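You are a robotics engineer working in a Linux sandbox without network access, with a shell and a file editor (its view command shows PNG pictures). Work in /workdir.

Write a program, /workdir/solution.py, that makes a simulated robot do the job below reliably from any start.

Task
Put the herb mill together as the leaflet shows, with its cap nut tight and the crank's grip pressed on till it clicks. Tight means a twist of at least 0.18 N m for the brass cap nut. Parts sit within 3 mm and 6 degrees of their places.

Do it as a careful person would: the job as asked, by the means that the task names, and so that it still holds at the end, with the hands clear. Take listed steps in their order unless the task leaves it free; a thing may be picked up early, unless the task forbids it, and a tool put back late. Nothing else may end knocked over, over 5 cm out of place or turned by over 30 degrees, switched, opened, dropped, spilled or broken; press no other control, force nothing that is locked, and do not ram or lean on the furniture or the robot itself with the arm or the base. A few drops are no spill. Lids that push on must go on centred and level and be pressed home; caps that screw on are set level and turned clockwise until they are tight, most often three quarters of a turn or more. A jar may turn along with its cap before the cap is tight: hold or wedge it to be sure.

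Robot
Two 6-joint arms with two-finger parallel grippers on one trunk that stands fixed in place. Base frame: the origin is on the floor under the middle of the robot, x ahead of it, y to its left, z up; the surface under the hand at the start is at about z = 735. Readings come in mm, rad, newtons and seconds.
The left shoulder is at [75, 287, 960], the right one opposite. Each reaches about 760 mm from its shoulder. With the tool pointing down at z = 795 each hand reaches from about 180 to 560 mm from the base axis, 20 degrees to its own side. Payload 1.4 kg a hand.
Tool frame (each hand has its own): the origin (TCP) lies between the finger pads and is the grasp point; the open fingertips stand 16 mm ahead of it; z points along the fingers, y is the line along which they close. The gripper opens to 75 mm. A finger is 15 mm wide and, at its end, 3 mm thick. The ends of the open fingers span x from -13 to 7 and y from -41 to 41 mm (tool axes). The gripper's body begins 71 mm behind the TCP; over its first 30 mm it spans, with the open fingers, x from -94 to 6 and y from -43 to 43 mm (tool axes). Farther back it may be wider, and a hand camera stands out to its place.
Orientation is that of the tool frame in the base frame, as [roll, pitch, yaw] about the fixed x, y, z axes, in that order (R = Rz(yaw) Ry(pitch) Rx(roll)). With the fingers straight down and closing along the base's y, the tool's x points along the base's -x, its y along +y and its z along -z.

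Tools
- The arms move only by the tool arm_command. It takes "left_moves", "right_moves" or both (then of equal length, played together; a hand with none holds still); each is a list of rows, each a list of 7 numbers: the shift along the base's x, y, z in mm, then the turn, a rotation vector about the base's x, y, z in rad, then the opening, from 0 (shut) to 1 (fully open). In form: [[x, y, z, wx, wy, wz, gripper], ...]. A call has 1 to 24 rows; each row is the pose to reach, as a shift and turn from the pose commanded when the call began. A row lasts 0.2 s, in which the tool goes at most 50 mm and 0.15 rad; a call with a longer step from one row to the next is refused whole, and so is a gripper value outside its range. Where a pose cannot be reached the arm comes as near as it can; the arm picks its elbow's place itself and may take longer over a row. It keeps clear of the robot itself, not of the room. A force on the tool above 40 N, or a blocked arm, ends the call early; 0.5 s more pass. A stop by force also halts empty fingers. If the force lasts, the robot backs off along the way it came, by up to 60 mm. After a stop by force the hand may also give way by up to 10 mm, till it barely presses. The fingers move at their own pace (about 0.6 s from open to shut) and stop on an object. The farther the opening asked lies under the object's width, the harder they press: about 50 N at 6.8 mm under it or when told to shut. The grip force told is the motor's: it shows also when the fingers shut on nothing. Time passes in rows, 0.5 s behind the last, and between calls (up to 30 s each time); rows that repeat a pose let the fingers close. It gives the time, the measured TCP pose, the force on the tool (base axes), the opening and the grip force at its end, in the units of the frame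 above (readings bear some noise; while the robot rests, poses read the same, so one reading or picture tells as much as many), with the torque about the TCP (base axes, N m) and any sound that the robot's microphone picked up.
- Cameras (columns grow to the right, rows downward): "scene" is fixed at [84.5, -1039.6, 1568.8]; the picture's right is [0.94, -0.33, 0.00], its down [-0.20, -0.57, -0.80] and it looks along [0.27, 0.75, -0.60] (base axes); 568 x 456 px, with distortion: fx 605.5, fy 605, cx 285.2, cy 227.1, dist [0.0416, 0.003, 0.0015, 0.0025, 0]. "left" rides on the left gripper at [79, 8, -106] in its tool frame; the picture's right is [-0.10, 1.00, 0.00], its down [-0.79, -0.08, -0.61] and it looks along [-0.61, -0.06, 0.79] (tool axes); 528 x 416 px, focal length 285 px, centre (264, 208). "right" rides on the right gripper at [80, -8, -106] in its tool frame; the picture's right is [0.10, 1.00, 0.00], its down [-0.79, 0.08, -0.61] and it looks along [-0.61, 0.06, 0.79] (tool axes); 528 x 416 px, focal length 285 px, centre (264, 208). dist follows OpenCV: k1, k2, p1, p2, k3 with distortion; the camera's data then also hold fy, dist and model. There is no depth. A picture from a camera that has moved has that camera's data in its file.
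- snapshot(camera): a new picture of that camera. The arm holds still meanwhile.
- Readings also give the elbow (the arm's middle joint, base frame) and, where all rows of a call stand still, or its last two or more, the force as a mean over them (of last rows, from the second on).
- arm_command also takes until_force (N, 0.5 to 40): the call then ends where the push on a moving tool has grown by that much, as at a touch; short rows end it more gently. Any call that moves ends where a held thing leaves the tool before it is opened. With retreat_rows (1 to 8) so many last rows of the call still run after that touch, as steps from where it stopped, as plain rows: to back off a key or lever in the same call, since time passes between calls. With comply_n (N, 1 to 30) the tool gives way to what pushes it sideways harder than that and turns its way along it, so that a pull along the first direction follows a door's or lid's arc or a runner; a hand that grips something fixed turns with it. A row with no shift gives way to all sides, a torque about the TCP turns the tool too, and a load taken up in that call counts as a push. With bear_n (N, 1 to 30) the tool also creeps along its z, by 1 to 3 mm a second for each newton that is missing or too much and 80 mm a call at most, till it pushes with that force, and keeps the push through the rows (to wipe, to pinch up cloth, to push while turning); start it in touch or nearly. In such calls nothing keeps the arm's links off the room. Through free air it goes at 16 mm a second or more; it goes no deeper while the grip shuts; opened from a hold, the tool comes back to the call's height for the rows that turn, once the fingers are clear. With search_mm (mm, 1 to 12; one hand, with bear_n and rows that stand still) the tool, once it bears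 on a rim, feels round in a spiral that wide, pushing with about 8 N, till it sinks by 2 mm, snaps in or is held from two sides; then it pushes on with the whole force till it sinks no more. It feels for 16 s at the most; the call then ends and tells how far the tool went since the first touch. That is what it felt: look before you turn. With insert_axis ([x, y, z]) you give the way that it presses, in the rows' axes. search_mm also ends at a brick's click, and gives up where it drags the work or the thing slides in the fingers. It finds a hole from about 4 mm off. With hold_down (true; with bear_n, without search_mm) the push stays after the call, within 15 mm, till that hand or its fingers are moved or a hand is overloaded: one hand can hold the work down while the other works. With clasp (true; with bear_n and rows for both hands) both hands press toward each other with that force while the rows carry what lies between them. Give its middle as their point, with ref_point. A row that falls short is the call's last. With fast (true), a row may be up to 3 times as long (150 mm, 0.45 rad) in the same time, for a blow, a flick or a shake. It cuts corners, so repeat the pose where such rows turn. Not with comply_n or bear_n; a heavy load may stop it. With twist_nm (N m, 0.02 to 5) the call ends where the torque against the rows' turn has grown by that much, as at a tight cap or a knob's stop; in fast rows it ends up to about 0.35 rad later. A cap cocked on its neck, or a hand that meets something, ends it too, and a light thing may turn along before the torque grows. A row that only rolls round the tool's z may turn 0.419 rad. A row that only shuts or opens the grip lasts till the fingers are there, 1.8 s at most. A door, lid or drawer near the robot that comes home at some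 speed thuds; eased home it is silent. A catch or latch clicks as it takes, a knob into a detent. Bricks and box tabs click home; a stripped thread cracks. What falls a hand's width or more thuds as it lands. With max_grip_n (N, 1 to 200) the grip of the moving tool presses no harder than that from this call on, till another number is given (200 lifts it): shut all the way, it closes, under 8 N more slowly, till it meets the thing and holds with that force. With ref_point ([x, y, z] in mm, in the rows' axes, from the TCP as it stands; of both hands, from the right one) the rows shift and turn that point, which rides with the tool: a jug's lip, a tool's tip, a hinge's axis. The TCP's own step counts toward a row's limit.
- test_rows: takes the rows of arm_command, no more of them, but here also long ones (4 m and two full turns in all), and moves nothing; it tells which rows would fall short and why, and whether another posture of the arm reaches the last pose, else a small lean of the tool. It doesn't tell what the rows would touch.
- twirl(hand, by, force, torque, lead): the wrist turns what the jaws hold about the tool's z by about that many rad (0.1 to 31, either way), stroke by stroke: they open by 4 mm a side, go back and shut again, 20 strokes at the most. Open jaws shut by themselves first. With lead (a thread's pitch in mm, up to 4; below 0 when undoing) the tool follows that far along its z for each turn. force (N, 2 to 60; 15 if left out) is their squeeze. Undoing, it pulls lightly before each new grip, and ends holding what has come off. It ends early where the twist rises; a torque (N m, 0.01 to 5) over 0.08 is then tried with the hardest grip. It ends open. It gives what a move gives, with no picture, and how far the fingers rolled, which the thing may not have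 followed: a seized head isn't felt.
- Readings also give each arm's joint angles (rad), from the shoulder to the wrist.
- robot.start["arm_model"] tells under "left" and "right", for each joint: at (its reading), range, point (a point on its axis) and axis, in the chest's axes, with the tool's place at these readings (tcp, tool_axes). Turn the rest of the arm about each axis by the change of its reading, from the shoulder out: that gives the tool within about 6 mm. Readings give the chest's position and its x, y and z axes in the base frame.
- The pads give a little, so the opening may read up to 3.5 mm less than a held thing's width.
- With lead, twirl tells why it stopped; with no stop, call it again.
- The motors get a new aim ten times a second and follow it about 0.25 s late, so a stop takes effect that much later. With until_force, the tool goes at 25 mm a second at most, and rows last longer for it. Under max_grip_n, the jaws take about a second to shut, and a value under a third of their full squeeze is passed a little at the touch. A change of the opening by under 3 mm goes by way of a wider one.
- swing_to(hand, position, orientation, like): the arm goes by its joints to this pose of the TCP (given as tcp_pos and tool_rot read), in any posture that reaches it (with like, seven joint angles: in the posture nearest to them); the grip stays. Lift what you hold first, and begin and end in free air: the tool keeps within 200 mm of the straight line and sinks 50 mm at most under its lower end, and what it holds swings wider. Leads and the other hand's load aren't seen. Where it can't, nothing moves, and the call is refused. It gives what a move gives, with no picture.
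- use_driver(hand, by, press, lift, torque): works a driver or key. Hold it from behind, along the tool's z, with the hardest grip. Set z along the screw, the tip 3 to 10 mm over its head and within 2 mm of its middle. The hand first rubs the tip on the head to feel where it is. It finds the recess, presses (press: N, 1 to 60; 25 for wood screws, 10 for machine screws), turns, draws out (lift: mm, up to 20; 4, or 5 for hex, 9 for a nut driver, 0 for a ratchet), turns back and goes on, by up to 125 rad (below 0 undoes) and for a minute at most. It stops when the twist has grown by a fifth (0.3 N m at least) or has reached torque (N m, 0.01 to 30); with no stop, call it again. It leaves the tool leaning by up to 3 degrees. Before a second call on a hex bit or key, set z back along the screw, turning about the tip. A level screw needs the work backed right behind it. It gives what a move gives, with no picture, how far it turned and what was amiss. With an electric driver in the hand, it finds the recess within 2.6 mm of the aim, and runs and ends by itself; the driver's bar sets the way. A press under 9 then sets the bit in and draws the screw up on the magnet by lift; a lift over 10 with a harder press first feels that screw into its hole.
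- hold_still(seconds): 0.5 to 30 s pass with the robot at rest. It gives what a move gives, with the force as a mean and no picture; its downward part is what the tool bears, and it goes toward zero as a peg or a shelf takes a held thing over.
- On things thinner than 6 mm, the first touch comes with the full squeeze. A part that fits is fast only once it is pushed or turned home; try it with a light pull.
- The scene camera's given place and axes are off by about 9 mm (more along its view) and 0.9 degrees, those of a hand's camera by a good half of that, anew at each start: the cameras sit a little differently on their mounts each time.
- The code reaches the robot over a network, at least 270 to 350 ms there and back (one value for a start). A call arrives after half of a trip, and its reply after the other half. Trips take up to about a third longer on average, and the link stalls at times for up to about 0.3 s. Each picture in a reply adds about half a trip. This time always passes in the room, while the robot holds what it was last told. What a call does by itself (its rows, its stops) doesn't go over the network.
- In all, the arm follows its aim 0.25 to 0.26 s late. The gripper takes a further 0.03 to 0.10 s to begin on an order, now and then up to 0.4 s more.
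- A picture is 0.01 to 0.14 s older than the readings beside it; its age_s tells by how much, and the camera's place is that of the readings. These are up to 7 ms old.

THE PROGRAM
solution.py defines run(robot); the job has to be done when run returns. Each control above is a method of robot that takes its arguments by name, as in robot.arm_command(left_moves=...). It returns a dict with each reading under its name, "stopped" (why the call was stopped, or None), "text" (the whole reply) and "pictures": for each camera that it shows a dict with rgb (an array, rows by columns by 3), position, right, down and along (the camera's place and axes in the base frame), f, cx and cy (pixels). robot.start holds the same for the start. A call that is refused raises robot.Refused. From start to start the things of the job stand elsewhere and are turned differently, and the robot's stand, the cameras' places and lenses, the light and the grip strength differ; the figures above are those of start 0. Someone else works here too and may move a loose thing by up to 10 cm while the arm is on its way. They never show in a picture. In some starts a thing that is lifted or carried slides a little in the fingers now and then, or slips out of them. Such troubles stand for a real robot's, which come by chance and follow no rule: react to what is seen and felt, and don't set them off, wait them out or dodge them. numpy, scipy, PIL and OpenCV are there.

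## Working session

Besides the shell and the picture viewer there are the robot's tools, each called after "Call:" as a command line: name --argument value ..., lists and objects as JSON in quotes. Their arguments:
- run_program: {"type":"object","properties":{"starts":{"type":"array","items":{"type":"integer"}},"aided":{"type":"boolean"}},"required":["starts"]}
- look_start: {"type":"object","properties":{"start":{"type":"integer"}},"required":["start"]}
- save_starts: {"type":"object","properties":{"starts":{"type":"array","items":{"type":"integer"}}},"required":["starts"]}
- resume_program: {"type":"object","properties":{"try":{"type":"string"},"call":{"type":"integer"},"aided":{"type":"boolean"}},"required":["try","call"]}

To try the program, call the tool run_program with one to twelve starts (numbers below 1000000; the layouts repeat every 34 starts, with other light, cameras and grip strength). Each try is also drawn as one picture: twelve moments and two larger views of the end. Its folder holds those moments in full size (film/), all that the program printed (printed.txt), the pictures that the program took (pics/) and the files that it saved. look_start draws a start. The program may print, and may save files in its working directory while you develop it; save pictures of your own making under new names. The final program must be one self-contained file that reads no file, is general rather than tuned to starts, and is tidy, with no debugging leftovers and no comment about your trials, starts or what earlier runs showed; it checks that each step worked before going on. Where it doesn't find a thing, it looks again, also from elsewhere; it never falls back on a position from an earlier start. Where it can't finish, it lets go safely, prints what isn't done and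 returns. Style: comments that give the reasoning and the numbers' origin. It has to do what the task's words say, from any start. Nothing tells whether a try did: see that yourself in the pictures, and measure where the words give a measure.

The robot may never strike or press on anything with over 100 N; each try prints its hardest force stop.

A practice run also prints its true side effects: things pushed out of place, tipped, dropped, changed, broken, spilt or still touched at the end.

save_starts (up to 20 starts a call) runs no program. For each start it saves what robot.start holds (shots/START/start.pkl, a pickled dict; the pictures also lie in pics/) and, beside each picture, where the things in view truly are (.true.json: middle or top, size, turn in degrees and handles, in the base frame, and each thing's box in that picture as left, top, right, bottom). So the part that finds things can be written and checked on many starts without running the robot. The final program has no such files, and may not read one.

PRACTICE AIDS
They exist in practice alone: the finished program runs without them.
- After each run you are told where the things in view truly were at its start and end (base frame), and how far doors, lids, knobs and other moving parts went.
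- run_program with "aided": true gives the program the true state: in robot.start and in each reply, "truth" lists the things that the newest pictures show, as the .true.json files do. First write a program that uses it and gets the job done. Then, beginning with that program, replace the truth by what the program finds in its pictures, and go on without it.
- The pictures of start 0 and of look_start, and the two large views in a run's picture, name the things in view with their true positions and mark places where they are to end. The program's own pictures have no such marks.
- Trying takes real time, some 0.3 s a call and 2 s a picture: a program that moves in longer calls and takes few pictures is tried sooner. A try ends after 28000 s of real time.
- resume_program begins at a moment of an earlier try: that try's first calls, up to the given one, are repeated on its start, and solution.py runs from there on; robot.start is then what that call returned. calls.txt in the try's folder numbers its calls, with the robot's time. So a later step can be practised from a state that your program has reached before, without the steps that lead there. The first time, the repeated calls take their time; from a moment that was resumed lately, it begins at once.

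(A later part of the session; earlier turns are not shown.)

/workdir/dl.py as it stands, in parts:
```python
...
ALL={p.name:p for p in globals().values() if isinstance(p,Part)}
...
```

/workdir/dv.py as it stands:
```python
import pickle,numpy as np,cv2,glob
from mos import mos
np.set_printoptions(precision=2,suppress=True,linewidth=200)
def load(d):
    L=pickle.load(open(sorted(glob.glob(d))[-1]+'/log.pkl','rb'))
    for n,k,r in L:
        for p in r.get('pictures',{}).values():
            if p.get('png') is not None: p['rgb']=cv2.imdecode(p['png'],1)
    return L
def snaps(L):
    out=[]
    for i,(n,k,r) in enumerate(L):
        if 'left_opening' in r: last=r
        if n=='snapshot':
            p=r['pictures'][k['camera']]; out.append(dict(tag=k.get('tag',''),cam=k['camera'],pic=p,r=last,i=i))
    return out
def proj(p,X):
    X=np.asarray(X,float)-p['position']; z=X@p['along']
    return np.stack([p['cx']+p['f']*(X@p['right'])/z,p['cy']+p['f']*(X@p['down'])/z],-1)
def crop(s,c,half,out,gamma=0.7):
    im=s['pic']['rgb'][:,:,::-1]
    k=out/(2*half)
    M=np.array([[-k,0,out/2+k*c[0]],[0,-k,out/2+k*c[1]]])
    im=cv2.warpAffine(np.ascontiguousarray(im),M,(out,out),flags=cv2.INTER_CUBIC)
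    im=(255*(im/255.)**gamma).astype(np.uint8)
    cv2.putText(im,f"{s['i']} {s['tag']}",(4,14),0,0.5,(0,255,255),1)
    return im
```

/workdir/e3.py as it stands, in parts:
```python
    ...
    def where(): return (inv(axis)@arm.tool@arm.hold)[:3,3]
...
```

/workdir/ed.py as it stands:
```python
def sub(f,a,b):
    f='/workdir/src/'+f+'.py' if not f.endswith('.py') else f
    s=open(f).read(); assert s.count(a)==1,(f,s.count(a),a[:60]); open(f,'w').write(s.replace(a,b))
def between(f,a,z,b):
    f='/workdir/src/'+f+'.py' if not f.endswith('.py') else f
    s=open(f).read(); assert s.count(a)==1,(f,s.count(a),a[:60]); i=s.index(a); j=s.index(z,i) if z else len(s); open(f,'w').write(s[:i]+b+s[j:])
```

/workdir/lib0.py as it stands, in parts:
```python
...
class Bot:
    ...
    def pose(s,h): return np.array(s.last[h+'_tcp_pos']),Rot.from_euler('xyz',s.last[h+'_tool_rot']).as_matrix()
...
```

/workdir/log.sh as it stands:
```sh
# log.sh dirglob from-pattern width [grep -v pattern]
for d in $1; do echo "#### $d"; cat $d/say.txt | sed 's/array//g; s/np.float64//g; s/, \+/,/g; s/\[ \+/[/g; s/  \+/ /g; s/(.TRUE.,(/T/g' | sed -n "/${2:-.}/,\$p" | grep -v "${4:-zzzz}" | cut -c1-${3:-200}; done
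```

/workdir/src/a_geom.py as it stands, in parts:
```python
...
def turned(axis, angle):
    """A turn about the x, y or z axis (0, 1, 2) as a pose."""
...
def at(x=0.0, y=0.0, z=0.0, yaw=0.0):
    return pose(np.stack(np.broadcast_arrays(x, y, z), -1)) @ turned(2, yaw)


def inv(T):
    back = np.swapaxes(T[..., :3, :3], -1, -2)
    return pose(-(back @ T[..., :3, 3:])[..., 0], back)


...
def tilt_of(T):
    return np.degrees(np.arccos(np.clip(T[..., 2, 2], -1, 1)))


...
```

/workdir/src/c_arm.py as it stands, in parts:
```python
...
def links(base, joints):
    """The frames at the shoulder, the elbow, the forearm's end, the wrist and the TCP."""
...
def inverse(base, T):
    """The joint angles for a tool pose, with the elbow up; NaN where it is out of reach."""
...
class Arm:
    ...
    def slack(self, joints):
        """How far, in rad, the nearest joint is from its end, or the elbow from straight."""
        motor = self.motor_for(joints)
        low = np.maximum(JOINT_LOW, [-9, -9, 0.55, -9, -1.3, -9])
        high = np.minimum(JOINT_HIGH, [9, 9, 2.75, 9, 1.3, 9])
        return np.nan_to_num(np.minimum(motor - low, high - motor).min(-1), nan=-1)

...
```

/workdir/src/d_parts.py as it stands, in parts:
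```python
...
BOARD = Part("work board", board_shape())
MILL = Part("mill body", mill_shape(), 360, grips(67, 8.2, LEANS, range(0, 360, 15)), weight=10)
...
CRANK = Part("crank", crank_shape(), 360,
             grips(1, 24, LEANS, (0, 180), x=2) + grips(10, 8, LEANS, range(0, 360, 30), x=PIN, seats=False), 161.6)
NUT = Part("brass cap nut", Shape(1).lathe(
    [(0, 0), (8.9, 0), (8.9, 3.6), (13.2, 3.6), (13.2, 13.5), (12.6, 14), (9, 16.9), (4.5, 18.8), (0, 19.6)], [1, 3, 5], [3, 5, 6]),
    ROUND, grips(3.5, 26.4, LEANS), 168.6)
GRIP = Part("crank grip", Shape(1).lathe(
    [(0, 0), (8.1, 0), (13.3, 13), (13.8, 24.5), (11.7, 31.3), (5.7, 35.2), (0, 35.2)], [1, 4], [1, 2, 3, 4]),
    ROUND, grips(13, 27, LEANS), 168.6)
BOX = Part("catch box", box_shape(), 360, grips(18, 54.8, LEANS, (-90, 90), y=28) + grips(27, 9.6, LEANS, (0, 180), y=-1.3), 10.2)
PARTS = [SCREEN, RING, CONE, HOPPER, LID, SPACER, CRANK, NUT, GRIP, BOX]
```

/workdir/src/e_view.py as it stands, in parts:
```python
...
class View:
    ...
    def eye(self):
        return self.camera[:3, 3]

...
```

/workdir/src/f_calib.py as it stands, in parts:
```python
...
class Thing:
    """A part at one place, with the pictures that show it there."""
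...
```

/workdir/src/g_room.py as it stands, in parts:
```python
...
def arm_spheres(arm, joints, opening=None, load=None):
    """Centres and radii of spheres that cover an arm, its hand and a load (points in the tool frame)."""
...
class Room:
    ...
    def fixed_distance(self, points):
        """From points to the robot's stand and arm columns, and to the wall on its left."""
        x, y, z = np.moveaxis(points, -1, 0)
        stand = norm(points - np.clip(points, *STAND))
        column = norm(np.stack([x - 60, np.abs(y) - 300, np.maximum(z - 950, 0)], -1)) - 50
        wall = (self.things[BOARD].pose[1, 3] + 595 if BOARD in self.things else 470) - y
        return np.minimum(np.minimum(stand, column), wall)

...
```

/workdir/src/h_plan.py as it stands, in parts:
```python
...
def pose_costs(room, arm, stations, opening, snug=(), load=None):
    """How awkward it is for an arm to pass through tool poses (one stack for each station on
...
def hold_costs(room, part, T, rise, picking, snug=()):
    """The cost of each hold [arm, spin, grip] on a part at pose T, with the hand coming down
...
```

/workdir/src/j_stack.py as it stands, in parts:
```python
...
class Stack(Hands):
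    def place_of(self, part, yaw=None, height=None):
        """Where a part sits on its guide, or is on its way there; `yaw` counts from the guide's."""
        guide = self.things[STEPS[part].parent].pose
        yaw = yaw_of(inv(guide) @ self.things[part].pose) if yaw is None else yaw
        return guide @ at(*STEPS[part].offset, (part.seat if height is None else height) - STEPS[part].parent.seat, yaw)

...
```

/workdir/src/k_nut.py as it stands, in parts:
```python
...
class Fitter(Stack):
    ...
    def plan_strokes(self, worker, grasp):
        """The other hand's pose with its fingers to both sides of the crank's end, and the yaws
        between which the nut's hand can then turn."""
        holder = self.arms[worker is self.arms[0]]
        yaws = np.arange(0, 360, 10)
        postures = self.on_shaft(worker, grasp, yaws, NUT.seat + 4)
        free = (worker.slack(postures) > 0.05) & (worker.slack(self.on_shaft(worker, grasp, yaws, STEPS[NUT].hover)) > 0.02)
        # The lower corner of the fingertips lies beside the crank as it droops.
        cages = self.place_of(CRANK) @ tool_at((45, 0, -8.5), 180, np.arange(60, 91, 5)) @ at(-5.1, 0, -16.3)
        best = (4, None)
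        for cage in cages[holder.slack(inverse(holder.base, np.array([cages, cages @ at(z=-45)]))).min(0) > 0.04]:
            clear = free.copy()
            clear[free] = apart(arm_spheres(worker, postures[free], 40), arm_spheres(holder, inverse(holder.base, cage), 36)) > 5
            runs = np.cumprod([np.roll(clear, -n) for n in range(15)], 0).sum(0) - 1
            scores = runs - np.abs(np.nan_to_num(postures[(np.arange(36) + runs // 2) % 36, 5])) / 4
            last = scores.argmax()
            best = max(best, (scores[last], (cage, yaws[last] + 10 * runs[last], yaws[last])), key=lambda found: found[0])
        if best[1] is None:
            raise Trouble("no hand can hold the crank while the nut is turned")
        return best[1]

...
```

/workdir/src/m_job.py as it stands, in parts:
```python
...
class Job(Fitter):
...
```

```bash
cd /workdir && sh log.sh 'runs/039_start5' '== white' 170 | awk 'NR<14 || NR>44' | head -100; tail -3 runs/039_start21/calls.txt; cat runs/039_start21/printed.txt | tail -5
```

```text
#### runs/039_start5
[57] == white spacer right lean 0 final True 0.00 [403.5 -84. 744. ]
[66] before closing [0.4 0.3 1.1 0.3 0.6 -0. ]
[67] closed 20.80 22 57.00
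[69] in hand 0.95652175 [-0. 0.3 -0. -0.1 -0.3 -0. ]
[70] over [2.2 0.7 -24.5 -0. -0.2 -0.1] [1.2 1.7 -1.4]
[73] set down [-2.6 -1.6 2.7 -0.2 0.5 0.2] [0.1 -0.4 4.3]
[76] == mill body right lean 30 final False 10.00 [424.8 76. 744. ]
[90] before closing [0.6 0.1 0.9 0.8 -0.1 0.1]
[91] closed 7.50 8.20 56.90
[92] lifted [4.7 2.7 6.3 0.7 -1.3 0.1] [2. 2. -17.6] [0. -121.6 -71.2 -80.1 13.9 -0.4] [0. -96. -59.4 -77.1 14. 0.3]
[93] in hand 0.8697112 [-0.1 0.2 0. -0.1 -0.1 0.1]
[94] over [5. -1. -33.8 -0.1 -1.3 -0.3] [6.3 6.7 -14.5]
[241] in hand 0.64968 [0. -0.2 -0.1 -0.2 -0.2 0. ]
[251] aim [-1.9 0.4 28.3 -0.1 1.2 0. ] [-1.1 0.5] {'body': 92,'reen': 66,'burr': 84} T[0.8,1.8,27.7]),-29.0,2)
[255] aim [-0.9 -1.8 14.8 -0.4 0.6 -0. ] [-1.1 2. ] {'body': 92,'burr': 60} T[-0.4,-0.9,15.7]),-28.0,1)
[260] aim [-0.8 1.4 14.9 0.1 0.8 -0. ] [0.3 -0.8] {'body': 92,'burr': 61} T[0.4,0.9,15.7]),-29.0,1)
[263] aim [-0.9 0.8 16.3 0.7 0.4 -0. ] [-0.4 -0.2] {'body': 92,'burr': 91} T[0.4,0.9,16.7]),-28.0,1)
[268] pressed [-0.1 -0.1 -0.4 -0.2 0.2 -0. ] [1.9 -2.4 6. ] T[0. ,0. ,0.7]),-28.0,0)
[273] seated? cone burr [-0.5 -0.4 0.3 -0.2 0.1 0. ] 0.95114744 T[0. ,0. ,-0.3]),-28.0,0)
[273] == red hopper left lean 30 final True 3.00 [363.7 90.9 825.4]
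[304] before closing [-2.4 0.1 -6.2 -0.2 -0.4 -0.2]
[305] closed 2.40 2.50 57.20
[307] in hand 0.26337647 [0. -0. -0. 0. 0. 0.]
[308] over [1.1 -0. -28.2 -0. -0.5 0. ] [3.7 -1.6 -2.1]
[311] set down [-1.6 -0.3 3.1 -0.1 0.5 -0. ] [-1.3 -0.3 3.3]
[314] == red hopper left lean 10 final True 1.94 [363.7 90.9 825.4]
[332] before closing [0.5 -0.9 -0.8 -0.8 -0.2 0.2]
[333] closed 2.70 2.50 57.00
[335] SLID [0.7 -2.2 0.9 -0.4 -1.3 -3.7] 0.3461205 0.66040635
[335] in hand 0.66040635 [-2. 0.6 -0.9 -0.3 -0.1 1.9]
[344] aim [1.6 -2.8 22.1 0.6 1. -0. ] [-5.4 1.9] {'body': 87,'burr': 65,'pper': 83} T[-0.7,-4.1,22. ]),-42.0,1)
[350] aim [-2.5 1.5 22.4 1.1 2.4 -0. ] [0. -0.4] {'body': 85,'burr': 54,'pper': 78} T[-1.4,1.7,22. ]),-42.0,2)
[355] pressed [1.2 -0.5 0.1 0.4 0.3 -0. ] [0.5 -1.1 6.2] T[0.,0.,1.]),-42.0,1)
[359] stack not seen left 0.5393764 1625.54
[360] seated? red hopper [-0.1 -1.2 0.1 -0.8 0.6 -0. ] 0.8787279 T[-0.4,-0.9,-0. ]),-42.0,0)
[360] == hopper lid right lean 30 final True 3.00 [363.2 89.7 871.6]
[384] before closing [-1.8 -0.2 -0.4 -0.1 -0.1 -0.8]
[385] closed 24.30 25.30 57.30
[387] in hand 0.83606124 [0.1 0.3 0. -0.1 0. 0.2]
[396] aim [4.5 1.8 46. -0.1 2.1 0. ] [2.9 -3.3] {'burr': 85,'pper': 90,' lid': 78,'body': 74} T[-1.8,0.8,46.8]),144.0,3)
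[402] aim [1.3 0.4 42.5 -0.4 3.3 -0. ] [0.4 -1. ] {'burr': 89,'pper': 87,' lid': 73,'body': 73} T[2.2,0.1,42.8]),144.0,3)
[411] aim [-0.3 -0.2 40.7 -0.4 3.3 -0. ] [-0.6 0.2] {'burr': 77,'pper': 85,' lid': 70,'body': 76} T[3.1,-0.3,40.8]),144.0,3)
[417] aim [1. 0.6 45.4 1.1 3.2 -0. ] [0.1 -0.5] {'burr': 91,'pper': 82,' lid': 71,'body': 71} T[2.7,-1.2,44.8]),144.0,4)
[424] pressed [-1.8 -0.6 0.9 1.1 -0.8 0. ] [-0.9 0. 4.8] T[1.3,0.5,0.8]),145.0,1)
[428] stack not seen right 0.41962337 1805.74
[429] seated? hopper lid [-0.8 0.1 0.1 -0. -0.2 0. ] 0.8920018 T[0.9,-0.4,-0.2]),145.0,0)
[429] == white spacer left lean -10 final True 1.52 [360. 89. 895.5]
[443] before closing [-0.5 -0.4 1.5 0.2 0.7 -0. ]
[444] closed 20.20 22 56.80
[446] in hand 0.920354 [-0.1 -0.2 -0.2 -0. -0. -0. ]
[456] aim [-1.1 -0.5 19.7 1.6 -0.1 0. ] [-1.3 1.1] {'body': 92,'burr': 74,'pper': 74,' lid': 83,'acer': 70} T[-1.7,-1.4,24.2]),25.0,2)
[463] aim [0.7 0.6 16.8 1.7 0.2 0. ] [0.2 -0.7] {'body': 92,'pper': 71,' lid': 84,'acer': 75} T[-1.3,-0.5,22.2]),25.0,3)
[468] aim [0.1 0.1 17. 1.7 0.5 -0. ] [-0.3 -0.1] {'body': 90,'pper': 68,' lid': 85,'acer': 71} T[-1.3,-0.5,21.2]),25.0,3)
[473] pressed [0.7 -1.7 -4.3 0.7 1.7 -0. ] [0.2 -2.8 5.9] T[-0.4,-0.9,1.2]),26.0,2)
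[477] aim [1.2 0.2 10.3 0.3 -0.3 -0. ] [-1. -1.1] {'body': 91,'pper': 70,' lid': 85,'acer': 58} T[-2.2,-0.1,14.2]),27.0,3)
[485] aim [0.7 0.2 7.8 1. -0.4 -0. ] [-0.6 -0.7] {'body': 91,'pper': 73,' lid': 87,'acer': 77} T[-3.1,0.3,12.2]),27.0,3)
[493] aim [1. -0.1 4.7 0.9 0.5 -0. ] [-0.3 -1. ] {'body': 90,'burr': 55,'pper': 72,' lid': 86,'acer': 80} T[-3.6,-0.6,10.2]),27.0,3)
[503] aim [0.4 1. 11.4 1.5 1. -0. ] [-0.3 -0.2] {'body': 91,'pper': 74,' lid': 83,'acer': 65} T[-4.5,-0.2,16.2]),27.0,4)
[506] stack not seen left 0.52583146 2052.21
[507] pressed [-2.9 2.4 10. 2.8 2.1 -0. ] [-1.4 -1.8 9.3] T[-10.4,1.3,16.2]),29.0,4)
[510] stack not seen left 0.5439605 2045.69
[511] aim [0.2 0.4 15. -0.5 -0.6 0. ] [1.2 -0.2] {'body': 91,'burr': 46,'pper': 75,' lid': 88,'acer': 76} T[-5.4,0.2,19.2]),23.0,4)
[515] aim [0.1 -0.9 12.7 -1.2 -0.6 -0. ] [0.2 -0. ] {'body': 91,'pper': 76,' lid': 82,'acer': 74} T[-4.9,-1.1,18.2]),23.0,4)
[520] pressed [1.5 -0.3 -4.1 0.9 1.1 -0. ] [-2.5 1.2 2.5] T[-3.6,-0.6,1.2]),23.0,4)
[524] aim [1.2 -0.2 5. -0.4 -0.5 -0. ] [-1.7 -0.1] {'body': 90,'pper': 78,' lid': 83,'acer': 85} T[-4.5,-0.2,11.2]),25.0,5)
[533] aim [1.9 -0.2 3. 0.6 -0.8 -0. ] [-1.4 -0.9] {'body': 90,'pper': 77,' lid': 83,'acer': 82} T[-5.4,0.2,11.2]),25.0,6)
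[539] aim [1.9 0.8 8.6 2.4 -0.6 -0. ] [-1.2 -0.8] {'body': 91,'pper': 72,' lid': 85,'acer': 74} T[-6.8,1.9,17.2]),25.0,6)
[542] aim [1.2 1.1 9. 2.9 0.1 0. ] [-0.9 -0. ] {'body': 91,'pper': 74,' lid': 83,'acer': 78} T[-7.7,2.3,17.2]),25.0,6)
[548] stack not seen left 0.53676176 2006.40
[549] pressed [0.4 1.5 7.7 2.5 2.7 -0. ] [-0.8 2. 5.4] T[-11.8,3.1,16.2]),27.0,5)
[553] aim [-0.4 1. 13.5 0.4 -0.2 0. ] [0.4 -0.8] {'body': 91,'pper': 71,' lid': 78,'acer': 73} T[-13. ,0.3,20.2]),29.0,6)
[559] aim [0.1 0.7 11.7 0.5 -0.1 -0. ] [0.2 -1.3] {'body': 91,'pper': 68,' lid': 83,'acer': 76} T[-14.3,-0.2,20.2]),29.0,6)
[564] aim [-0.4 0.9 12.5 0. 0.8 0. ] [0.4 -0.7] {'body': 89,'pper': 64,' lid': 86,'acer': 81} T[-14.7,-1.1,22.2]),29.0,6)
[572] aim [-3.3 1.5 16.1 -0.3 0.7 -0. ] [0.5 2.5] {'body': 89,'pper': 67,' lid': 80,'acer': 79} T[-16. ,-1.6,22.2]),30.0,5)
[582] pressed [-2.7 2.5 15.6 3.7 -0.3 0. ] [2.9 -1.8 4.4] T[-16.2,2.9,22.2]),29.0,7)
[586] aim [-0.3 2.1 20.8 -0.6 -0.7 0. ] [2.5 1.9] {'body': 92,'burr': 60,'pper': 67,' lid': 77,'acer': 74} T[-11.8,3.1,27.2]),27.0,5)
[590] aim [-0.8 1.5 20. -2.1 -3.3 0. ] [1.9 2.1] {'body': 90,'burr': 48,'pper': 72,' lid': 83,'acer': 78} T[-9. ,1.8,26.2]),27.0,6)
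[596] aim [1.4 -0.3 20. -2.2 -4.1 -0. ] [-0.1 -0.2] {'body': 90,'burr': 72,'pper': 69,' lid': 85,'acer': 80} T[-6.3,0.6,25.2]),27.0,7)
[601] pressed [2.4 -0.9 -6.4 -0. 1.2 -0. ] [0.1 -2. 5.4] T[-4.5,-0.2,1.2]),24.0,4)
[605] aim [1.4 0.2 8.7 0.2 -0.3 0. ] [-2.4 -1.5] {'body': 89,'pper': 71,' lid': 82,'acer': 79} T[-6.3,0.6,16.2]),24.0,5)
[611] stack not seen left 0.5326437 2012.96
[612] aim [1.7 0.6 6.9 1.4 1.2 -0. ] [-1.5 -1.8] {'body': 90,'pper': 71,' lid': 84,'acer': 79} T[-8.1,1.4,16.2]),24.0,5)
[619] aim [-0.3 1.1 9.7 2.3 2.5 -0. ] [-1.2 0.4] {'body': 89,'pper': 75,' lid': 78,'acer': 78} T[-10.4,1.3,16.2]),25.0,5)
[625] aim [0.6 1.2 7.9 2.7 2.9 0. ] [-0.9 -0.6] {'body': 90,'pper': 72,' lid': 78,'acer': 75} T[-10.9,2.6,17.2]),25.0,5)
[629] stack not seen left 0.4687967 1944.57
[630] pressed [-0.5 1.5 6.9 3.3 3.3 -0. ] [-4.8 0.1 5. ] T[-17.2,3.3,16.2]),25.0,6)
[634] aim [-0.5 1.7 14. 0.8 -0.6 0. ] [2.4 0.1] {'body': 91,'pper': 67,' lid': 83,'acer': 73} T[-17.2,3.3,20.2]),26.0,8)
[641] aim [-0.7 1.3 14.1 -0.4 -1.9 0. ] [1.9 0.2] {'body': 90,'pper': 67,' lid': 77,'acer': 67} T[-15.7,1.5,20.2]),26.0,9)
[649] aim [-0.8 0.5 14.1 -1.9 -2.1 0. ] [1. 0.4] {'body': 90,'pper': 70,' lid': 78,'acer': 77} T[-14.3,-0.2,20.2]),26.0,9)
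[653] aim [-0.8 -0.6 14.1 -1.9 -2.6 0. ] [-0.1 0.4] {'body': 90,'pper': 68,' lid': 76,'acer': 73} T[-13.4,-0.6,20.2]),26.0,9)
[658] pressed [0.5 -0.3 -3.4 -0.5 -0.8 0. ] [-1.1 0.8 4.7] T[-10.7,-1.8,3.2]),28.0,6)
[659] TROUBLE the white spacer does not go down to its seat
[661] over [-1.6 -1.4 -23.1 -0.1 0.6 -0.6] [-2.2 -1.3 1.9]
[664] set down [-0.7 0.1 2.8 0. -0.1 0.4] [-0.5 0.5 5.6]
[671] LOST {'name': 'white spacer','centre': [289.0,261.0,751.0],'size': [22.0,22.0,14.0],'yaw': -88.0,'tilt': 0,'foot_top_z': [744.0,758.0]}
[671] == white spacer left lean -10 final True 1.95 [372. 93. 895.6]
[680] before closing [-1.5 -0. 0.7 0.5 0.6 -0.1]
[681] closed 20.80 22 57.10
[683] in hand 0.7582238 [0.1 -0.1 0.2 -0.4 -0. -0.3]
1266 2942.4 s arm_command
1267 2943.5 s swing_to
1268 2944.6 s arm_command
```

```bash
cd /workdir && cat > n1.py <<'E'
from dl import *
import sys
N,S=pickle.load(open(sys.argv[1]+'/notes.pkl','rb')); a,b=map(int,sys.argv[2:4])
for i in sorted({n['i'] for n in N if a<=n['i']<=b}):
    ns=[n for n in N if n['i']==i]; m=[n for n in ns if n['part']=='mill body']
    if not m: continue
    M=inv(m[0]['pose']); print(i,ns[0]['hand'],'eye',(M@ns[0]['camera'])[:3,3],'mill',m[0]['pose'][:3,3],round(tilt_of(m[0]['pose']),1))
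    for n in ns[1:]:
        if n['length']>30: print('   ',n['part'][-6:],(M@n['T'])[:3,3]-[0,0,ALL[n['part']].seat],'->',(M@n['pose'])[:3,3]-[0,0,ALL[n['part']].seat],(M@n['pose'])[:2,2]*57,round(float(n['share']),2),int(n['length']))
E
export OPENBLAS_NUM_THREADS=1; python3 n1.py runs/039_start5 447 473 | head -70
```

```text
451 left eye [-55.6   0.4 330.5] mill [366.4  91.7 748.8] 0.7
    e burr [-0.3 -0.5  0.3] -> [-0.8 -0.4  0.4] [-2.4 -0.4] 0.64 163
    hopper [-1.1 -0.6 -0.3] -> [-1.  -1.  -0.5] [0.5 0.8] 0.94 116
    er lid [-0.2 -1.   0.4] -> [-0.2 -1.   0.3] [-1.1 -0.5] 0.86 578
    spacer [ 6.1 -0.  43.9] -> [ 6.4 -0.3 42.5] [2.6 3.6] 0.67 226
    spacer [ 6.1 -0.  43.9] -> [ 6.  -0.3 43.8] [0.6 2.3] 0.59 232
452 right eye [ 92.7 331.1 259.7] mill [366.2  91.7 748.8] 0.4
    g burr [-0.3 -0.2 -0.2] -> [-0.1 -0.3 -0. ] [ 0.1 -0.1] 0.61 33
    e burr [-0.1 -0.2  0.2] -> [-0.4 -0.2  0.3] [ 0.  -0.3] 0.74 75
    hopper [-0.8 -0.2 -0.4] -> [-0.7 -0.5  0.4] [ 0.7 -0.5] 0.89 196
    er lid [ 0.3 -0.4  0.3] -> [ 0.3 -0.4  0.4] [0.  0.1] 0.84 347
455 left eye [-64.   -9.1 307.5] mill [365.5  90.3 748.3] 0.4
    e burr [ 0.5 -0.3 -0. ] -> [ 1.  -0.3  0. ] [-0.1 -0.2] 0.74 103
    hopper [-0.3 -0.2  0.7] -> [ 2.4 -0.1  2.3] [-2.9 -1.4] 0.56 665
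    er lid [ 0.3 -1.1  0.1] -> [ 0.7 -1.   0. ] [-1.5 -0.6] 0.81 626
    spacer [-0.7 -1.6 21.7] -> [-0.1 -1.6 19.8] [ 2.1 -1.1] 0.72 226
    spacer [-0.7 -1.6 21.7] -> [-0.8 -1.7 21.5] [ 1.  -1.7] 0.71 233
456 right eye [ 92.2 330.6 260.4] mill [365.4  90.4 748.4] 0.5
    g burr [-0.1  0.   0.3] -> [ 1.1 -0.7  0.9] [-0.3 -0.9] 0.69 36
    e burr [ 0.4 -0.3 -0.1] -> [ 0.1 -0.4  0.1] [-1.  -1.4] 0.88 48
    hopper [-0.4 -0.1  0.6] -> [-0.1 -0.1  1.6] [0.1 0.1] 0.74 499
    er lid [ 0.2 -1.   0. ] -> [ 0.1 -1.   0.1] [0.2 0. ] 0.84 349
462 left eye [-63.7  -8.7 303.4] mill [365.6  90.6 749.5] 0.4
    e burr [ 0.1 -0.5  0.2] -> [-0.1 -0.5  0.3] [0.3 0. ] 0.6 97
    hopper [-0.1 -0.5  1.4] -> [2.3 0.1 1.9] [-3.2 -1.5] 0.56 650
    er lid [ 0.  -0.9 -0. ] -> [ 0.5 -0.8 -0.6] [-1.4 -0.6] 0.83 636
    spacer [ 0.3 -0.4 17.7] -> [ 1.1 -0.3 15.7] [ 1.6 -1.6] 0.72 226
    spacer [ 0.3 -0.4 17.7] -> [ 0.3 -0.4 17.5] [ 1.  -2.2] 0.76 233
463 right eye [ 92.  329.7 259.6] mill [365.4  90.4 749.6] 0.1
    g burr [0.1 0.1 0.8] -> [0.  0.3 0.6] [0.3 0.4] 0.68 37
    e burr [ 0.2 -0.1  0.2] -> [-0.1 -0.2  0.4] [-0.7 -0.1] 0.7 43
    hopper [ 0.1 -0.1  1.3] -> [0.1 0.2 1.8] [0.4 0.7] 0.71 592
    er lid [ 0.4 -0.1 -0.1] -> [ 0.3 -0.3  0.1] [0.2 0. ] 0.85 351
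    spacer [ 0.8  0.7 17.5] -> [-5.4  3.1 15.6] [-1.4 -0.4] 0.61 55
467 left eye [-64.   -9.  303.1] mill [365.4  90.4 749.4] 0.4
    e burr [-0.1 -0.3  0.2] -> [-0.1 -0.3  0.4] [ 0.2 -0. ] 0.59 95
    hopper [-0.3 -0.8  1.5] -> [1.9 0.1 2. ] [-2.9 -1.3] 0.53 649
    er lid [-0.2 -0.8 -0. ] -> [ 0.3 -0.7 -0.5] [-1.6 -0.7] 0.75 634
    spacer [ 0.1 -0.9 16.9] -> [ 0.8 -0.8 15.3] [ 1.7 -1.6] 0.7 228
    spacer [ 0.1 -0.9 16.9] -> [ 0.1 -0.9 16.7] [ 1.4 -1.9] 0.72 230
468 right eye [ 91.3 329.4 259.6] mill [365.2  90.3 749.5] 0.0
    g burr [-0.  -0.   0.7] -> [-0.1 -0.1  0.8] [-0.1  0.1] 0.64 32
    e burr [0.1 0.1 0.1] -> [-0.2  0.   0.2] [-0.4 -0.7] 0.88 41
    hopper [-0.1 -0.5  1.3] -> [ 0.  -0.   1.6] [0.3 0.5] 0.69 592
    er lid [ 0.3 -0.2 -0.2] -> [ 0.1 -0.3 -0. ] [0.2 0. ] 0.86 350
472 left eye [-65.3  -5.5 281.6] mill [365.4  89.6 749.1] 0.2
    e burr [-0.4 -0.1  0.3] -> [-0.7 -1.   0.9] [-0.7  0.1] 0.51 169
    hopper [-0.6 -0.2  1.7] -> [0.4 0.2 2.1] [-1.7 -0.5] 0.48 876
    er lid [-0.9 -0.5 -0. ] -> [-0.4 -0.  -0.7] [-2.1 -0.1] 0.76 606
    spacer [ 0.9 -1.1 -4.1] -> [-3.5 -1.3  0.2] [7.8 0.4] 0.72 251
    spacer [ 0.9 -1.1 -4.1] -> [ 0.5 -1.2 -4.3] [0.8 0.1] 0.67 116
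473 right eye [ 91.2 329.2 260.1] mill [365.4  89.3 749.2] 0.3
    g burr [-0.3  0.2  1. ] -> [0.4 0.1 0.9] [-0.1  0.5] 0.44 39
    hopper [-0.5  0.2  1.6] -> [-0.9  0.8  1.8] [0.2 0.8] 0.77 541
    er lid [-0.5  0.2 -0.1] -> [-1.1  0.2  0.2] [0.3 0.1] 0.89 278
```

```bash
cd /workdir && sh log.sh 'runs/039_start5' '^.70[0-9]' 150 | head -62 | cut -c1-150; python3 - <<'E'
import re,collections
for s in (21,7):
    L=[l.split() for l in open(f'/workdir/runs/039_start{s}/calls.txt')]
    t=[float(l[1]) for l in L if len(l)>3]; n=[l[3] for l in L if len(l)>3]
    d=collections.defaultdict(list)
    for a,b,k in zip(t,t[1:],n[1:]): d[k].append(b-a)
    print(s,{k:(len(v),round(sum(v)),round(sorted(v)[len(v)//2],2)) for k,v in d.items()})
E
```

```text
#### runs/039_start5
[701] pressed [0.2 -0. -0. -0.7 0.6 -0. ] [3.3 1. 7.5] T[-1.3,-0.5,0.2]),179.0,1)
[706] seated? white spacer [1. -0.1 -0.6 1. -2.3 -0. ] 0.9433962 T[-0.9,0.4,0.2]),179.0,0)
[712] stack not seen left 0.5293068 2489.29
[716] square 0 7.00
[718] == crank right lean 0 final False 12.19 [432.7 -167.4 744. ]
[734] before closing [0.3 0.1 -0.2 1.8 1.7 0.7]
[735] closed 6.60 8 57.20
[736] !! arm_command stopped in row 7 (right hand): the held thing left the tool; the commanded pose is now the measured one ['stopped in row 7 (right
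[736] TROUBLE the crank slipped out of the fingers
[741] LOST {'name': 'crank','centre': [340.0,-306.0,757.0],'size': [90.0,24.0,26.0],'yaw': -35.0,'tilt': 0,'foot_top_z': [744.0,770.0]}
[750] square 0 7.30
[752] == crank right lean 0 final False 12.65 [432.7 -167.4 744. ]
[769] before closing [0.1 -0.3 0.2 0.5 0. 0.1]
[770] closed 7.10 8 57.20
[771] !! arm_command stopped in row 7 (right hand): the held thing left the tool; the commanded pose is now the measured one ['stopped in row 7 (right
[771] TROUBLE the crank slipped out of the fingers
[776] LOST {'name': 'crank','centre': [340.0,-307.0,757.0],'size': [90.0,24.0,26.0],'yaw': -35.0,'tilt': 0,'foot_top_z': [744.0,770.0]}
[784] square 0 7.10
[786] == crank right lean 0 final False 12.71 [420.5 -155.2 744. ]
[796] before closing [-1.3 -0. -0.9 0.8 -1.4 -0.3]
[797] closed 7.00 8 56.70
[799] in hand 0.8854888 [-0.2 0.5 -0. 0.3 0.2 0.5]
[801] over [2.9 0.6 -24. 0.4 -0. -0.3] [3. -0.7 -2.3]
[804] set down [-1. -0.5 0.4 -0.1 -0.1 0.2] [-1.8 -1.4 6.1]
[807] == crank right lean 20 final True 5.04 [364.8 90.3 910.6]
[819] before closing [-0.5 -0.9 -1. -0.1 0.5 0.3]
[820] closed 22.60 24 56.70
[822] in hand 0.91791046 [-0. 0. -0. -0. -0. 0.1]
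[831] aim [-0. 0.8 13.3 1. 0.5 -0. ] [-0.9 -0.9] {'pper': 56,' lid': 83,'rank': 91,'body': 78,'acer': 60} T[31.8,0.1,13.5]),-1.0,3)
[836] aim [0.5 -0.6 10.4 1.3 0.3 0. ] [-0.5 0.7] {'pper': 54,' lid': 89,'rank': 86,'body': 80,'acer': 68} T[32.3,-1.2,9.5]),-1.0,3)
[847] aim [0.7 0.3 1.3 -0.8 -0.6 0. ] [-0.2 0.2] {'pper': 55,' lid': 89,'rank': 84,'body': 78,'acer': 62} T[32.7,-0.3,2.5]),-1.0,3)
[851] pressed [-0.5 -0.8 1.9 -0.3 1.5 0. ] [2.6 1. 0.6] T[31.3,1.4,1.5]),2.0,2)
[857] seated? crank [-1.4 -0.6 1. 1.6 10.4 0. ] 0.8595745 T[34.9,-0.2,-4.5]),0.0,14)
[857] == brass cap nut right lean 20 final False 11.65 [403.6 -84. 744. ]
[877] before closing [-0.4 0.7 0.9 1.3 0.2 -0.8]
[878] closed 25.20 26.40 57.40
[880] in hand 0.875 [-0.3 0.1 0. -0.1 -0.4 0.2]
[881] over [1.9 0.9 -23.8 -0.3 -0.2 0. ] [4.2 1.5 -2.2]
[884] set down [0.5 1.4 -0.8 0.2 -0.2 -0.1] [-3.4 -2. 6.6]
[887] == brass cap nut left lean 0 final True 2.66 [362. 87.8 914.6]
[892] TROUBLE the brass cap nut is not where it was
[896] LOST {'name': 'brass cap nut','centre': [382.0,-27.0,754.0],'size': [27.0,27.0,20.0],'yaw': -162.0,'tilt': 0,'foot_top_z': [744.0,763.0]}
[896] == brass cap nut left lean 0 final True 1.85 [362. 87.8 914.6]
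[920] before closing [0.4 -0.9 -0.4 1.1 3.8 0.2]
[921] closed 25.50 26.40 57.00
[923] in hand 0.7878788 [0.3 -0.1 0.3 0.3 0.3 -0.1]
[926] SLID [-1.8 -1.9 -0.9 -3. 1.3 4.6] 0.6458333 0.78571427
[930] aim [-2.8 1.4 19.5 -1.4 -0.4 -0. ] [-2.3 -2.3] {'body': 88,'pper': 84,' lid': 84,'acer': 87,'rank': 87,' nut': 79} T[3.1,-0.3,19.4]),33.0,2)
[935] aim [1.2 -0.2 19.4 -1.2 -2.8 0. ] [0.3 1.1] {'body': 90,'pper': 92,' lid': 83,'acer': 89,'rank': 88,' nut': 81} T[-0.5,1.3,20.4]),33.0,3)
[943] aim [0.1 -0.6 22.1 -0.9 -3.4 -0. ] [0.2 0. ] {'body': 89,' lid': 85,'acer': 89,'rank': 91,' nut': 85,'pper': 91} T[-0.1,2.2,22.4]),33.0,3)
[947] pressed [1.3 1. 7.8 0.7 -0.8 0. ] [2.9 -2.4 2.7] T[-2.1,-2.3,8.4]),33.0,1)
[950] !! arm_command None ["right hand out of reach,approached as far as the arm can: row 5 (row 5: the arm would meet the robot's body; short by 32.0
[950] TROUBLE the arm was stopped on its way
[952] !! arm_command None ['heard: thud,thud']
[952] over [-4.4 2.4 -29.5 0.4 1.8 -0.2] [0.4 -1.8 -0.6]
[955] set down [6.2 1.2 1.1 -0.2 -1.1 -0.1] [-2.1 1.3 11.5]
[963] LOST {'name': 'brass cap nut','centre': [281.0,252.0,758.0],'size': [27.0,27.0,20.0],'yaw': -20.0,'tilt': 90,'foot_top_z': [739.0,776.0]}
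[963] TROUBLE lying
[969] LOST {'name': 'brass cap nut','centre': [281.0,252.0,758.0],'size': [27.0,27.0,20.0],'yaw': -20.0,'tilt': 90,'foot_top_z': [739.0,776.0]}
[969] TROUBLE lying
[975] LOST {'name': 'brass cap nut','centre': [281.0,252.0,758.0],'size': [27.0,27.0,20.0],'yaw': -20.0,'tilt': 90,'foot_top_z': [739.0,776.0]}
21 {'arm_command': (886, 2665, 2.8), 'swing_to': (5, 5, 1.1), 'snapshot': (376, 273, 0.4)}
7 {'arm_command': (812, 2445, 2.7), 'swing_to': (1, 1, 1.1), 'snapshot': (218, 122, 0.4)}
```

```bash
cd /workdir && cat > n2.py <<'E'
from dl import *
import sys
def fresh(start=0):
    st=pickle.load(open(f'shots/{start}/start.pkl','rb')); st=st if 'left_opening' in st else st['start']
    return Job(SimpleNamespace(start=st))
def stacked(W,T,upto):
    W.things[MILL]=Thing(MILL,T); W.mounted=[MILL]
    for P in PARTS:
        if P is upto: break
        W.things[P]=Thing(P,np.eye(4)); W.things[P].pose=W.place_of(P,0); W.mounted.append(P)
if __name__=='__main__':
  for x,y,yaw in ((374,106,-159),(359,90,-156),(411,157,-164),(374,106,-135),(374,106,-110),(374,106,-90)):
    W=fresh(); stacked(W,at(x,y,744,yaw),NUT); w,h=W.arms
    grasp=next(g.tool for g in NUT.grips if g.lean==0)
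    cage,first,last=W.plan_strokes(w,grasp); j=inverse(h.base,cage@at(z=-45)); L=links(h.base,j)
    c,r=arm_spheres(h,j,36)
    print(x,y,yaw,'pitch',round(180-tilt_of(cage)),first-last,np.round(j,2).tolist(),[l[:3,3].round().tolist() for l in L[1:]],'fixed',(W.room.fixed_distance(c)-r).min().round())
E
export OPENBLAS_NUM_THREADS=1; python3 n2.py
```

```text
374 106 -159 pitch 85 140 [1.37, 0.42, 2.48, -1.17, 0.99, 0.13] [[86.0, -176.0, 1201.0], [110.0, -61.0, 978.0], [124.0, 10.0, 966.0], [275.0, 68.0, 908.0]] fixed -28.0
359 90 -156 pitch 85 140 [1.38, 0.35, 2.61, -1.24, 0.95, 0.12] [[81.0, -191.0, 1208.0], [101.0, -91.0, 977.0], [115.0, -19.0, 966.0], [263.0, 47.0, 908.0]] fixed -30.0
411 157 -164 pitch 80 140 [1.32, 0.52, 2.08, -0.7, 1.01, 0.29] [[98.0, -154.0, 1189.0], [143.0, 18.0, 1009.0], [161.0, 85.0, 985.0], [311.0, 128.0, 913.0]] fixed -2.0
374 106 -135 pitch 75 70 [1.03, 0.08, 2.65, -0.89, 0.24, 0.07] [[81.0, -265.0, 1223.0], [159.0, -134.0, 1023.0], [196.0, -72.0, 1003.0], [301.0, 33.0, 918.0]] fixed 17.0
374 106 -110 pitch 85 130 [0.61, 0.34, 2.68, -1.34, -0.61, -0.06] [[148.0, -239.0, 1209.0], [222.0, -187.0, 974.0], [283.0, -145.0, 966.0], [338.0, 7.0, 908.0]] fixed 47.0
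374 106 -90 pitch 90 140 [0.4, 0.6, 2.38, -1.41, -1.17, 0.0] [[215.0, -234.0, 1178.0], [306.0, -195.0, 946.0], [374.0, -167.0, 946.0], [374.0, -0.0, 902.0]] fixed 50.0
```

View /workdir/runs/039_start21/film.png

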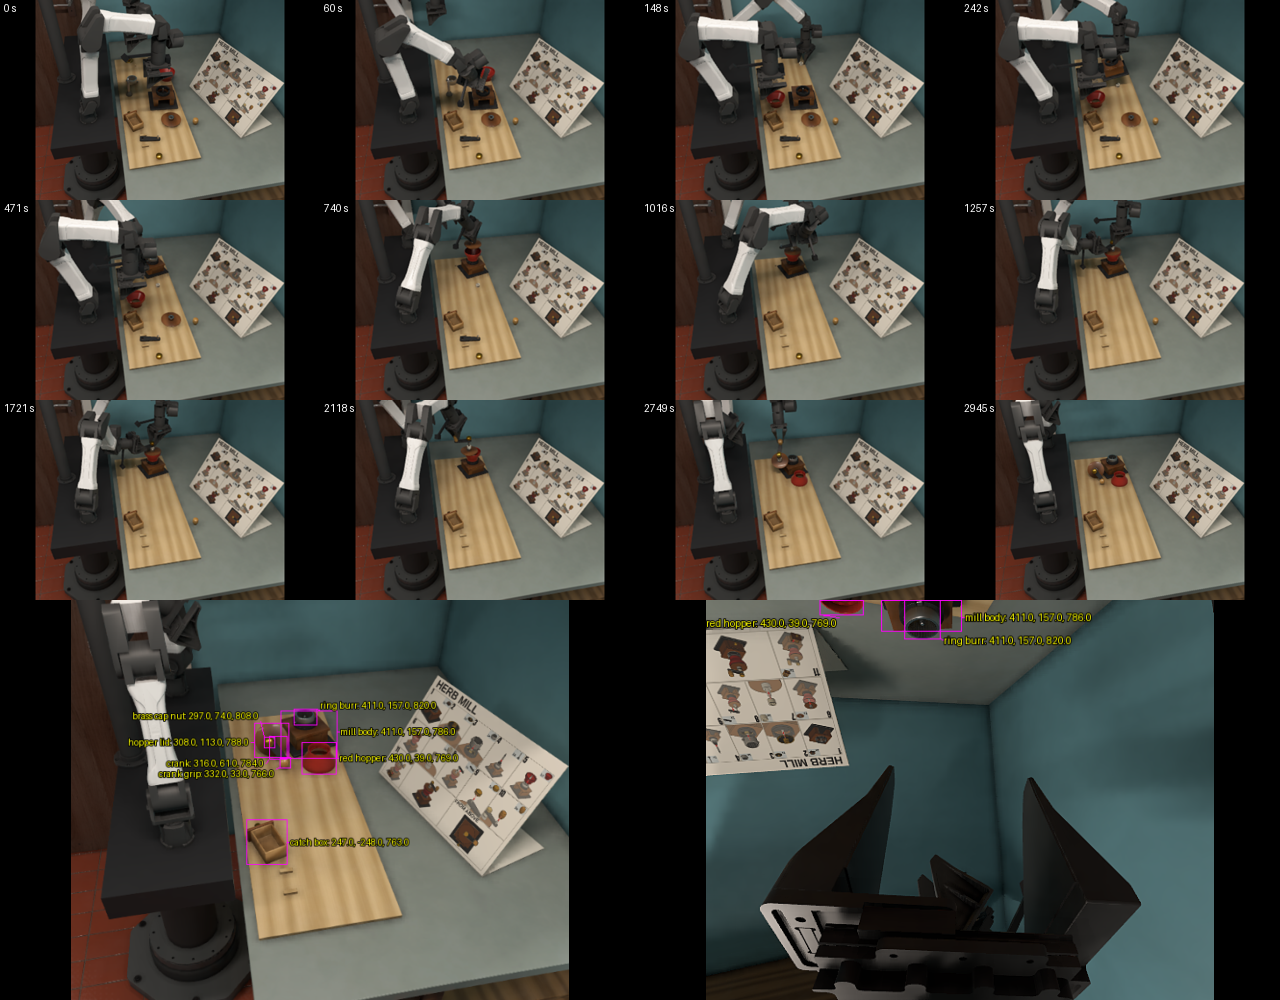

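```bash
cd /workdir && python3 - <<'E'
from ed import *
sub('src/k_nut.py','''        for cage in cages[holder.slack(inverse(holder.base, np.array([cages, cages @ at(z=-45)]))).min(0) > 0.04]:
''','''        for cage in cages[np.isfinite(pose_costs(self.room, holder, [cages, cages @ at(z=-45)], 36, self.mounted))]:
''')
E
cat > n3.py <<'E'
from n2 import *
for x,y in ((337,33),(340,80),(375,100),(385,150),(420,157),(440,220)):
  for yaw in (-150,-135,-120,-105):
    W=fresh(); W.things[BOARD]=Thing(BOARD,at(x,0,735)); stacked(W,at(x,y,744,yaw),CRANK); w,h=W.arms; out=[]
    def best(P,T,rise):
        W.things[P]=Thing(P,T); c=hold_costs(W.room,P,T,rise,False,W.mounted); c=np.where([g.seats for g in P.grips],c,np.inf); del W.things[P]
        return [(round(float(c[k].min()),1),int(np.isfinite(c[k].min(0)).sum())) for k in range(2)]
    out.append(best(CRANK,W.place_of(CRANK,0),35))
    stacked(W,at(x,y,744,yaw),NUT); W.things[CRANK].pose=W.things[CRANK].pose@at(6)@turned(1,15)@at(-6)
    grasp=next(g.tool for g in NUT.grips if g.lean==0); lev=W.place_of
    W.place_of=lambda p,*a,**k: lev(p,0) if p is CRANK else lev(p,*a,**k)
    try: cage,first,last=W.plan_strokes(w,grasp); out.append((round(180-tilt_of(cage)),int(first-last)))
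    except Trouble: out.append('none')
    del W.place_of
    stacked(W,at(x,y,744,yaw),GRIP); out.append(best(GRIP,W.place_of(GRIP,0),35))
    stacked(W,at(x,y,744,yaw),BOX); out.append(best(BOX,W.place_of(BOX,0)@at(y=-55),25)); out.append(best(BOX,W.place_of(BOX,0)@at(y=-86),25))
    print(x,y,yaw,*out)
E
export OPENBLAS_NUM_THREADS=1; python3 n3.py
```

```text
337 33 -150 [(0.6, 12), (1.0, 5)] none [(0.5, 9), (0.5, 9)] [(3.6, 3), (inf, 0)] [(1.0, 4), (inf, 0)]
337 33 -135 [(1.1, 14), (1.0, 5)] none [(0.7, 9), (0.5, 9)] [(3.6, 2), (inf, 0)] [(3.6, 2), (inf, 0)]
337 33 -120 [(0.7, 12), (1.0, 5)] none [(1.0, 9), (0.5, 9)] [(3.6, 2), (6.2, 1)] [(3.9, 2), (inf, 0)]
337 33 -105 [(0.7, 10), (1.0, 5)] (70, 50) [(1.0, 9), (0.5, 9)] [(5.9, 1), (4.2, 1)] [(inf, 0), (inf, 0)]
340 80 -150 [(0.5, 12), (1.0, 4)] none [(0.5, 9), (1.0, 9)] [(3.6, 3), (inf, 0)] [(1.9, 4), (inf, 0)]
340 80 -135 [(0.4, 16), (1.0, 4)] none [(0.5, 9), (1.0, 9)] [(3.6, 2), (inf, 0)] [(3.6, 2), (inf, 0)]
340 80 -120 [(0.4, 14), (1.0, 4)] none [(0.5, 9), (1.0, 9)] [(3.6, 2), (inf, 0)] [(4.6, 2), (inf, 0)]
340 80 -105 [(0.5, 12), (1.0, 4)] (75, 70) [(0.7, 9), (1.0, 9)] [(4.9, 2), (inf, 0)] [(5.8, 1), (inf, 0)]
375 100 -150 [(0.5, 10), (1.5, 3)] none [(0.5, 9), (1.0, 8)] [(3.6, 4), (inf, 0)] [(1.0, 5), (inf, 0)]
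375 100 -135 [(0.6, 14), (1.5, 4)] (75, 70) [(0.5, 9), (1.0, 8)] [(3.6, 4), (inf, 0)] [(1.7, 3), (inf, 0)]
375 100 -120 [(0.8, 15), (1.5, 4)] (75, 70) [(0.5, 9), (1.0, 8)] [(3.6, 4), (inf, 0)] [(3.6, 2), (inf, 0)]
375 100 -105 [(0.5, 12), (1.5, 3)] (85, 130) [(0.9, 9), (1.0, 8)] [(3.6, 4), (inf, 0)] [(4.7, 2), (inf, 0)]
385 150 -150 [(0.5, 9), (2.0, 2)] (90, 140) [(0.5, 9), (1.5, 6)] [(3.5, 4), (inf, 0)] [(1.0, 7), (inf, 0)]
385 150 -135 [(0.5, 12), (2.0, 3)] (85, 140) [(0.5, 9), (1.4, 6)] [(3.6, 4), (inf, 0)] [(2.0, 5), (inf, 0)]
385 150 -120 [(0.5, 16), (2.0, 3)] (85, 140) [(0.5, 9), (1.4, 6)] [(3.6, 4), (inf, 0)] [(3.6, 3), (inf, 0)]
385 150 -105 [(0.4, 14), (2.0, 2)] (85, 140) [(0.5, 9), (1.5, 6)] [(3.6, 4), (inf, 0)] [(3.6, 4), (inf, 0)]
420 157 -150 [(0.5, 7), (2.0, 2)] (85, 140) [(0.5, 9), (1.5, 4)] [(2.0, 4), (inf, 0)] [(1.0, 8), (inf, 0)]
420 157 -135 [(0.9, 11), (2.0, 2)] (85, 140) [(0.5, 9), (1.5, 4)] [(3.6, 5), (inf, 0)] [(1.0, 6), (inf, 0)]
420 157 -120 [(1.0, 14), (2.0, 2)] (85, 140) [(0.5, 9), (1.5, 4)] [(3.6, 4), (inf, 0)] [(1.2, 6), (inf, 0)]
420 157 -105 [(1.0, 14), (2.0, 2)] (90, 140) [(1.0, 9), (1.5, 4)] [(3.6, 4), (inf, 0)] [(3.6, 5), (inf, 0)]
440 220 -150 [(0.5, 6), (inf, 0)] (80, 140) [(0.5, 9), (2.0, 2)] [(2.0, 5), (inf, 0)] [(1.0, 9), (inf, 0)]
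440 220 -135 [(0.6, 9), (3.3, 1)] (90, 140) [(0.5, 9), (2.0, 2)] [(2.5, 4), (inf, 0)] [(1.0, 6), (inf, 0)]
440 220 -120 [(0.5, 12), (3.1, 1)] (90, 140) [(0.5, 9), (2.0, 2)] [(3.6, 5), (inf, 0)] [(1.0, 6), (inf, 0)]
440 220 -105 [(1.1, 15), (5.1, 1)] (90, 140) [(0.7, 9), (2.0, 2)] [(3.6, 4), (inf, 0)] [(1.2, 6), (inf, 0)]
```

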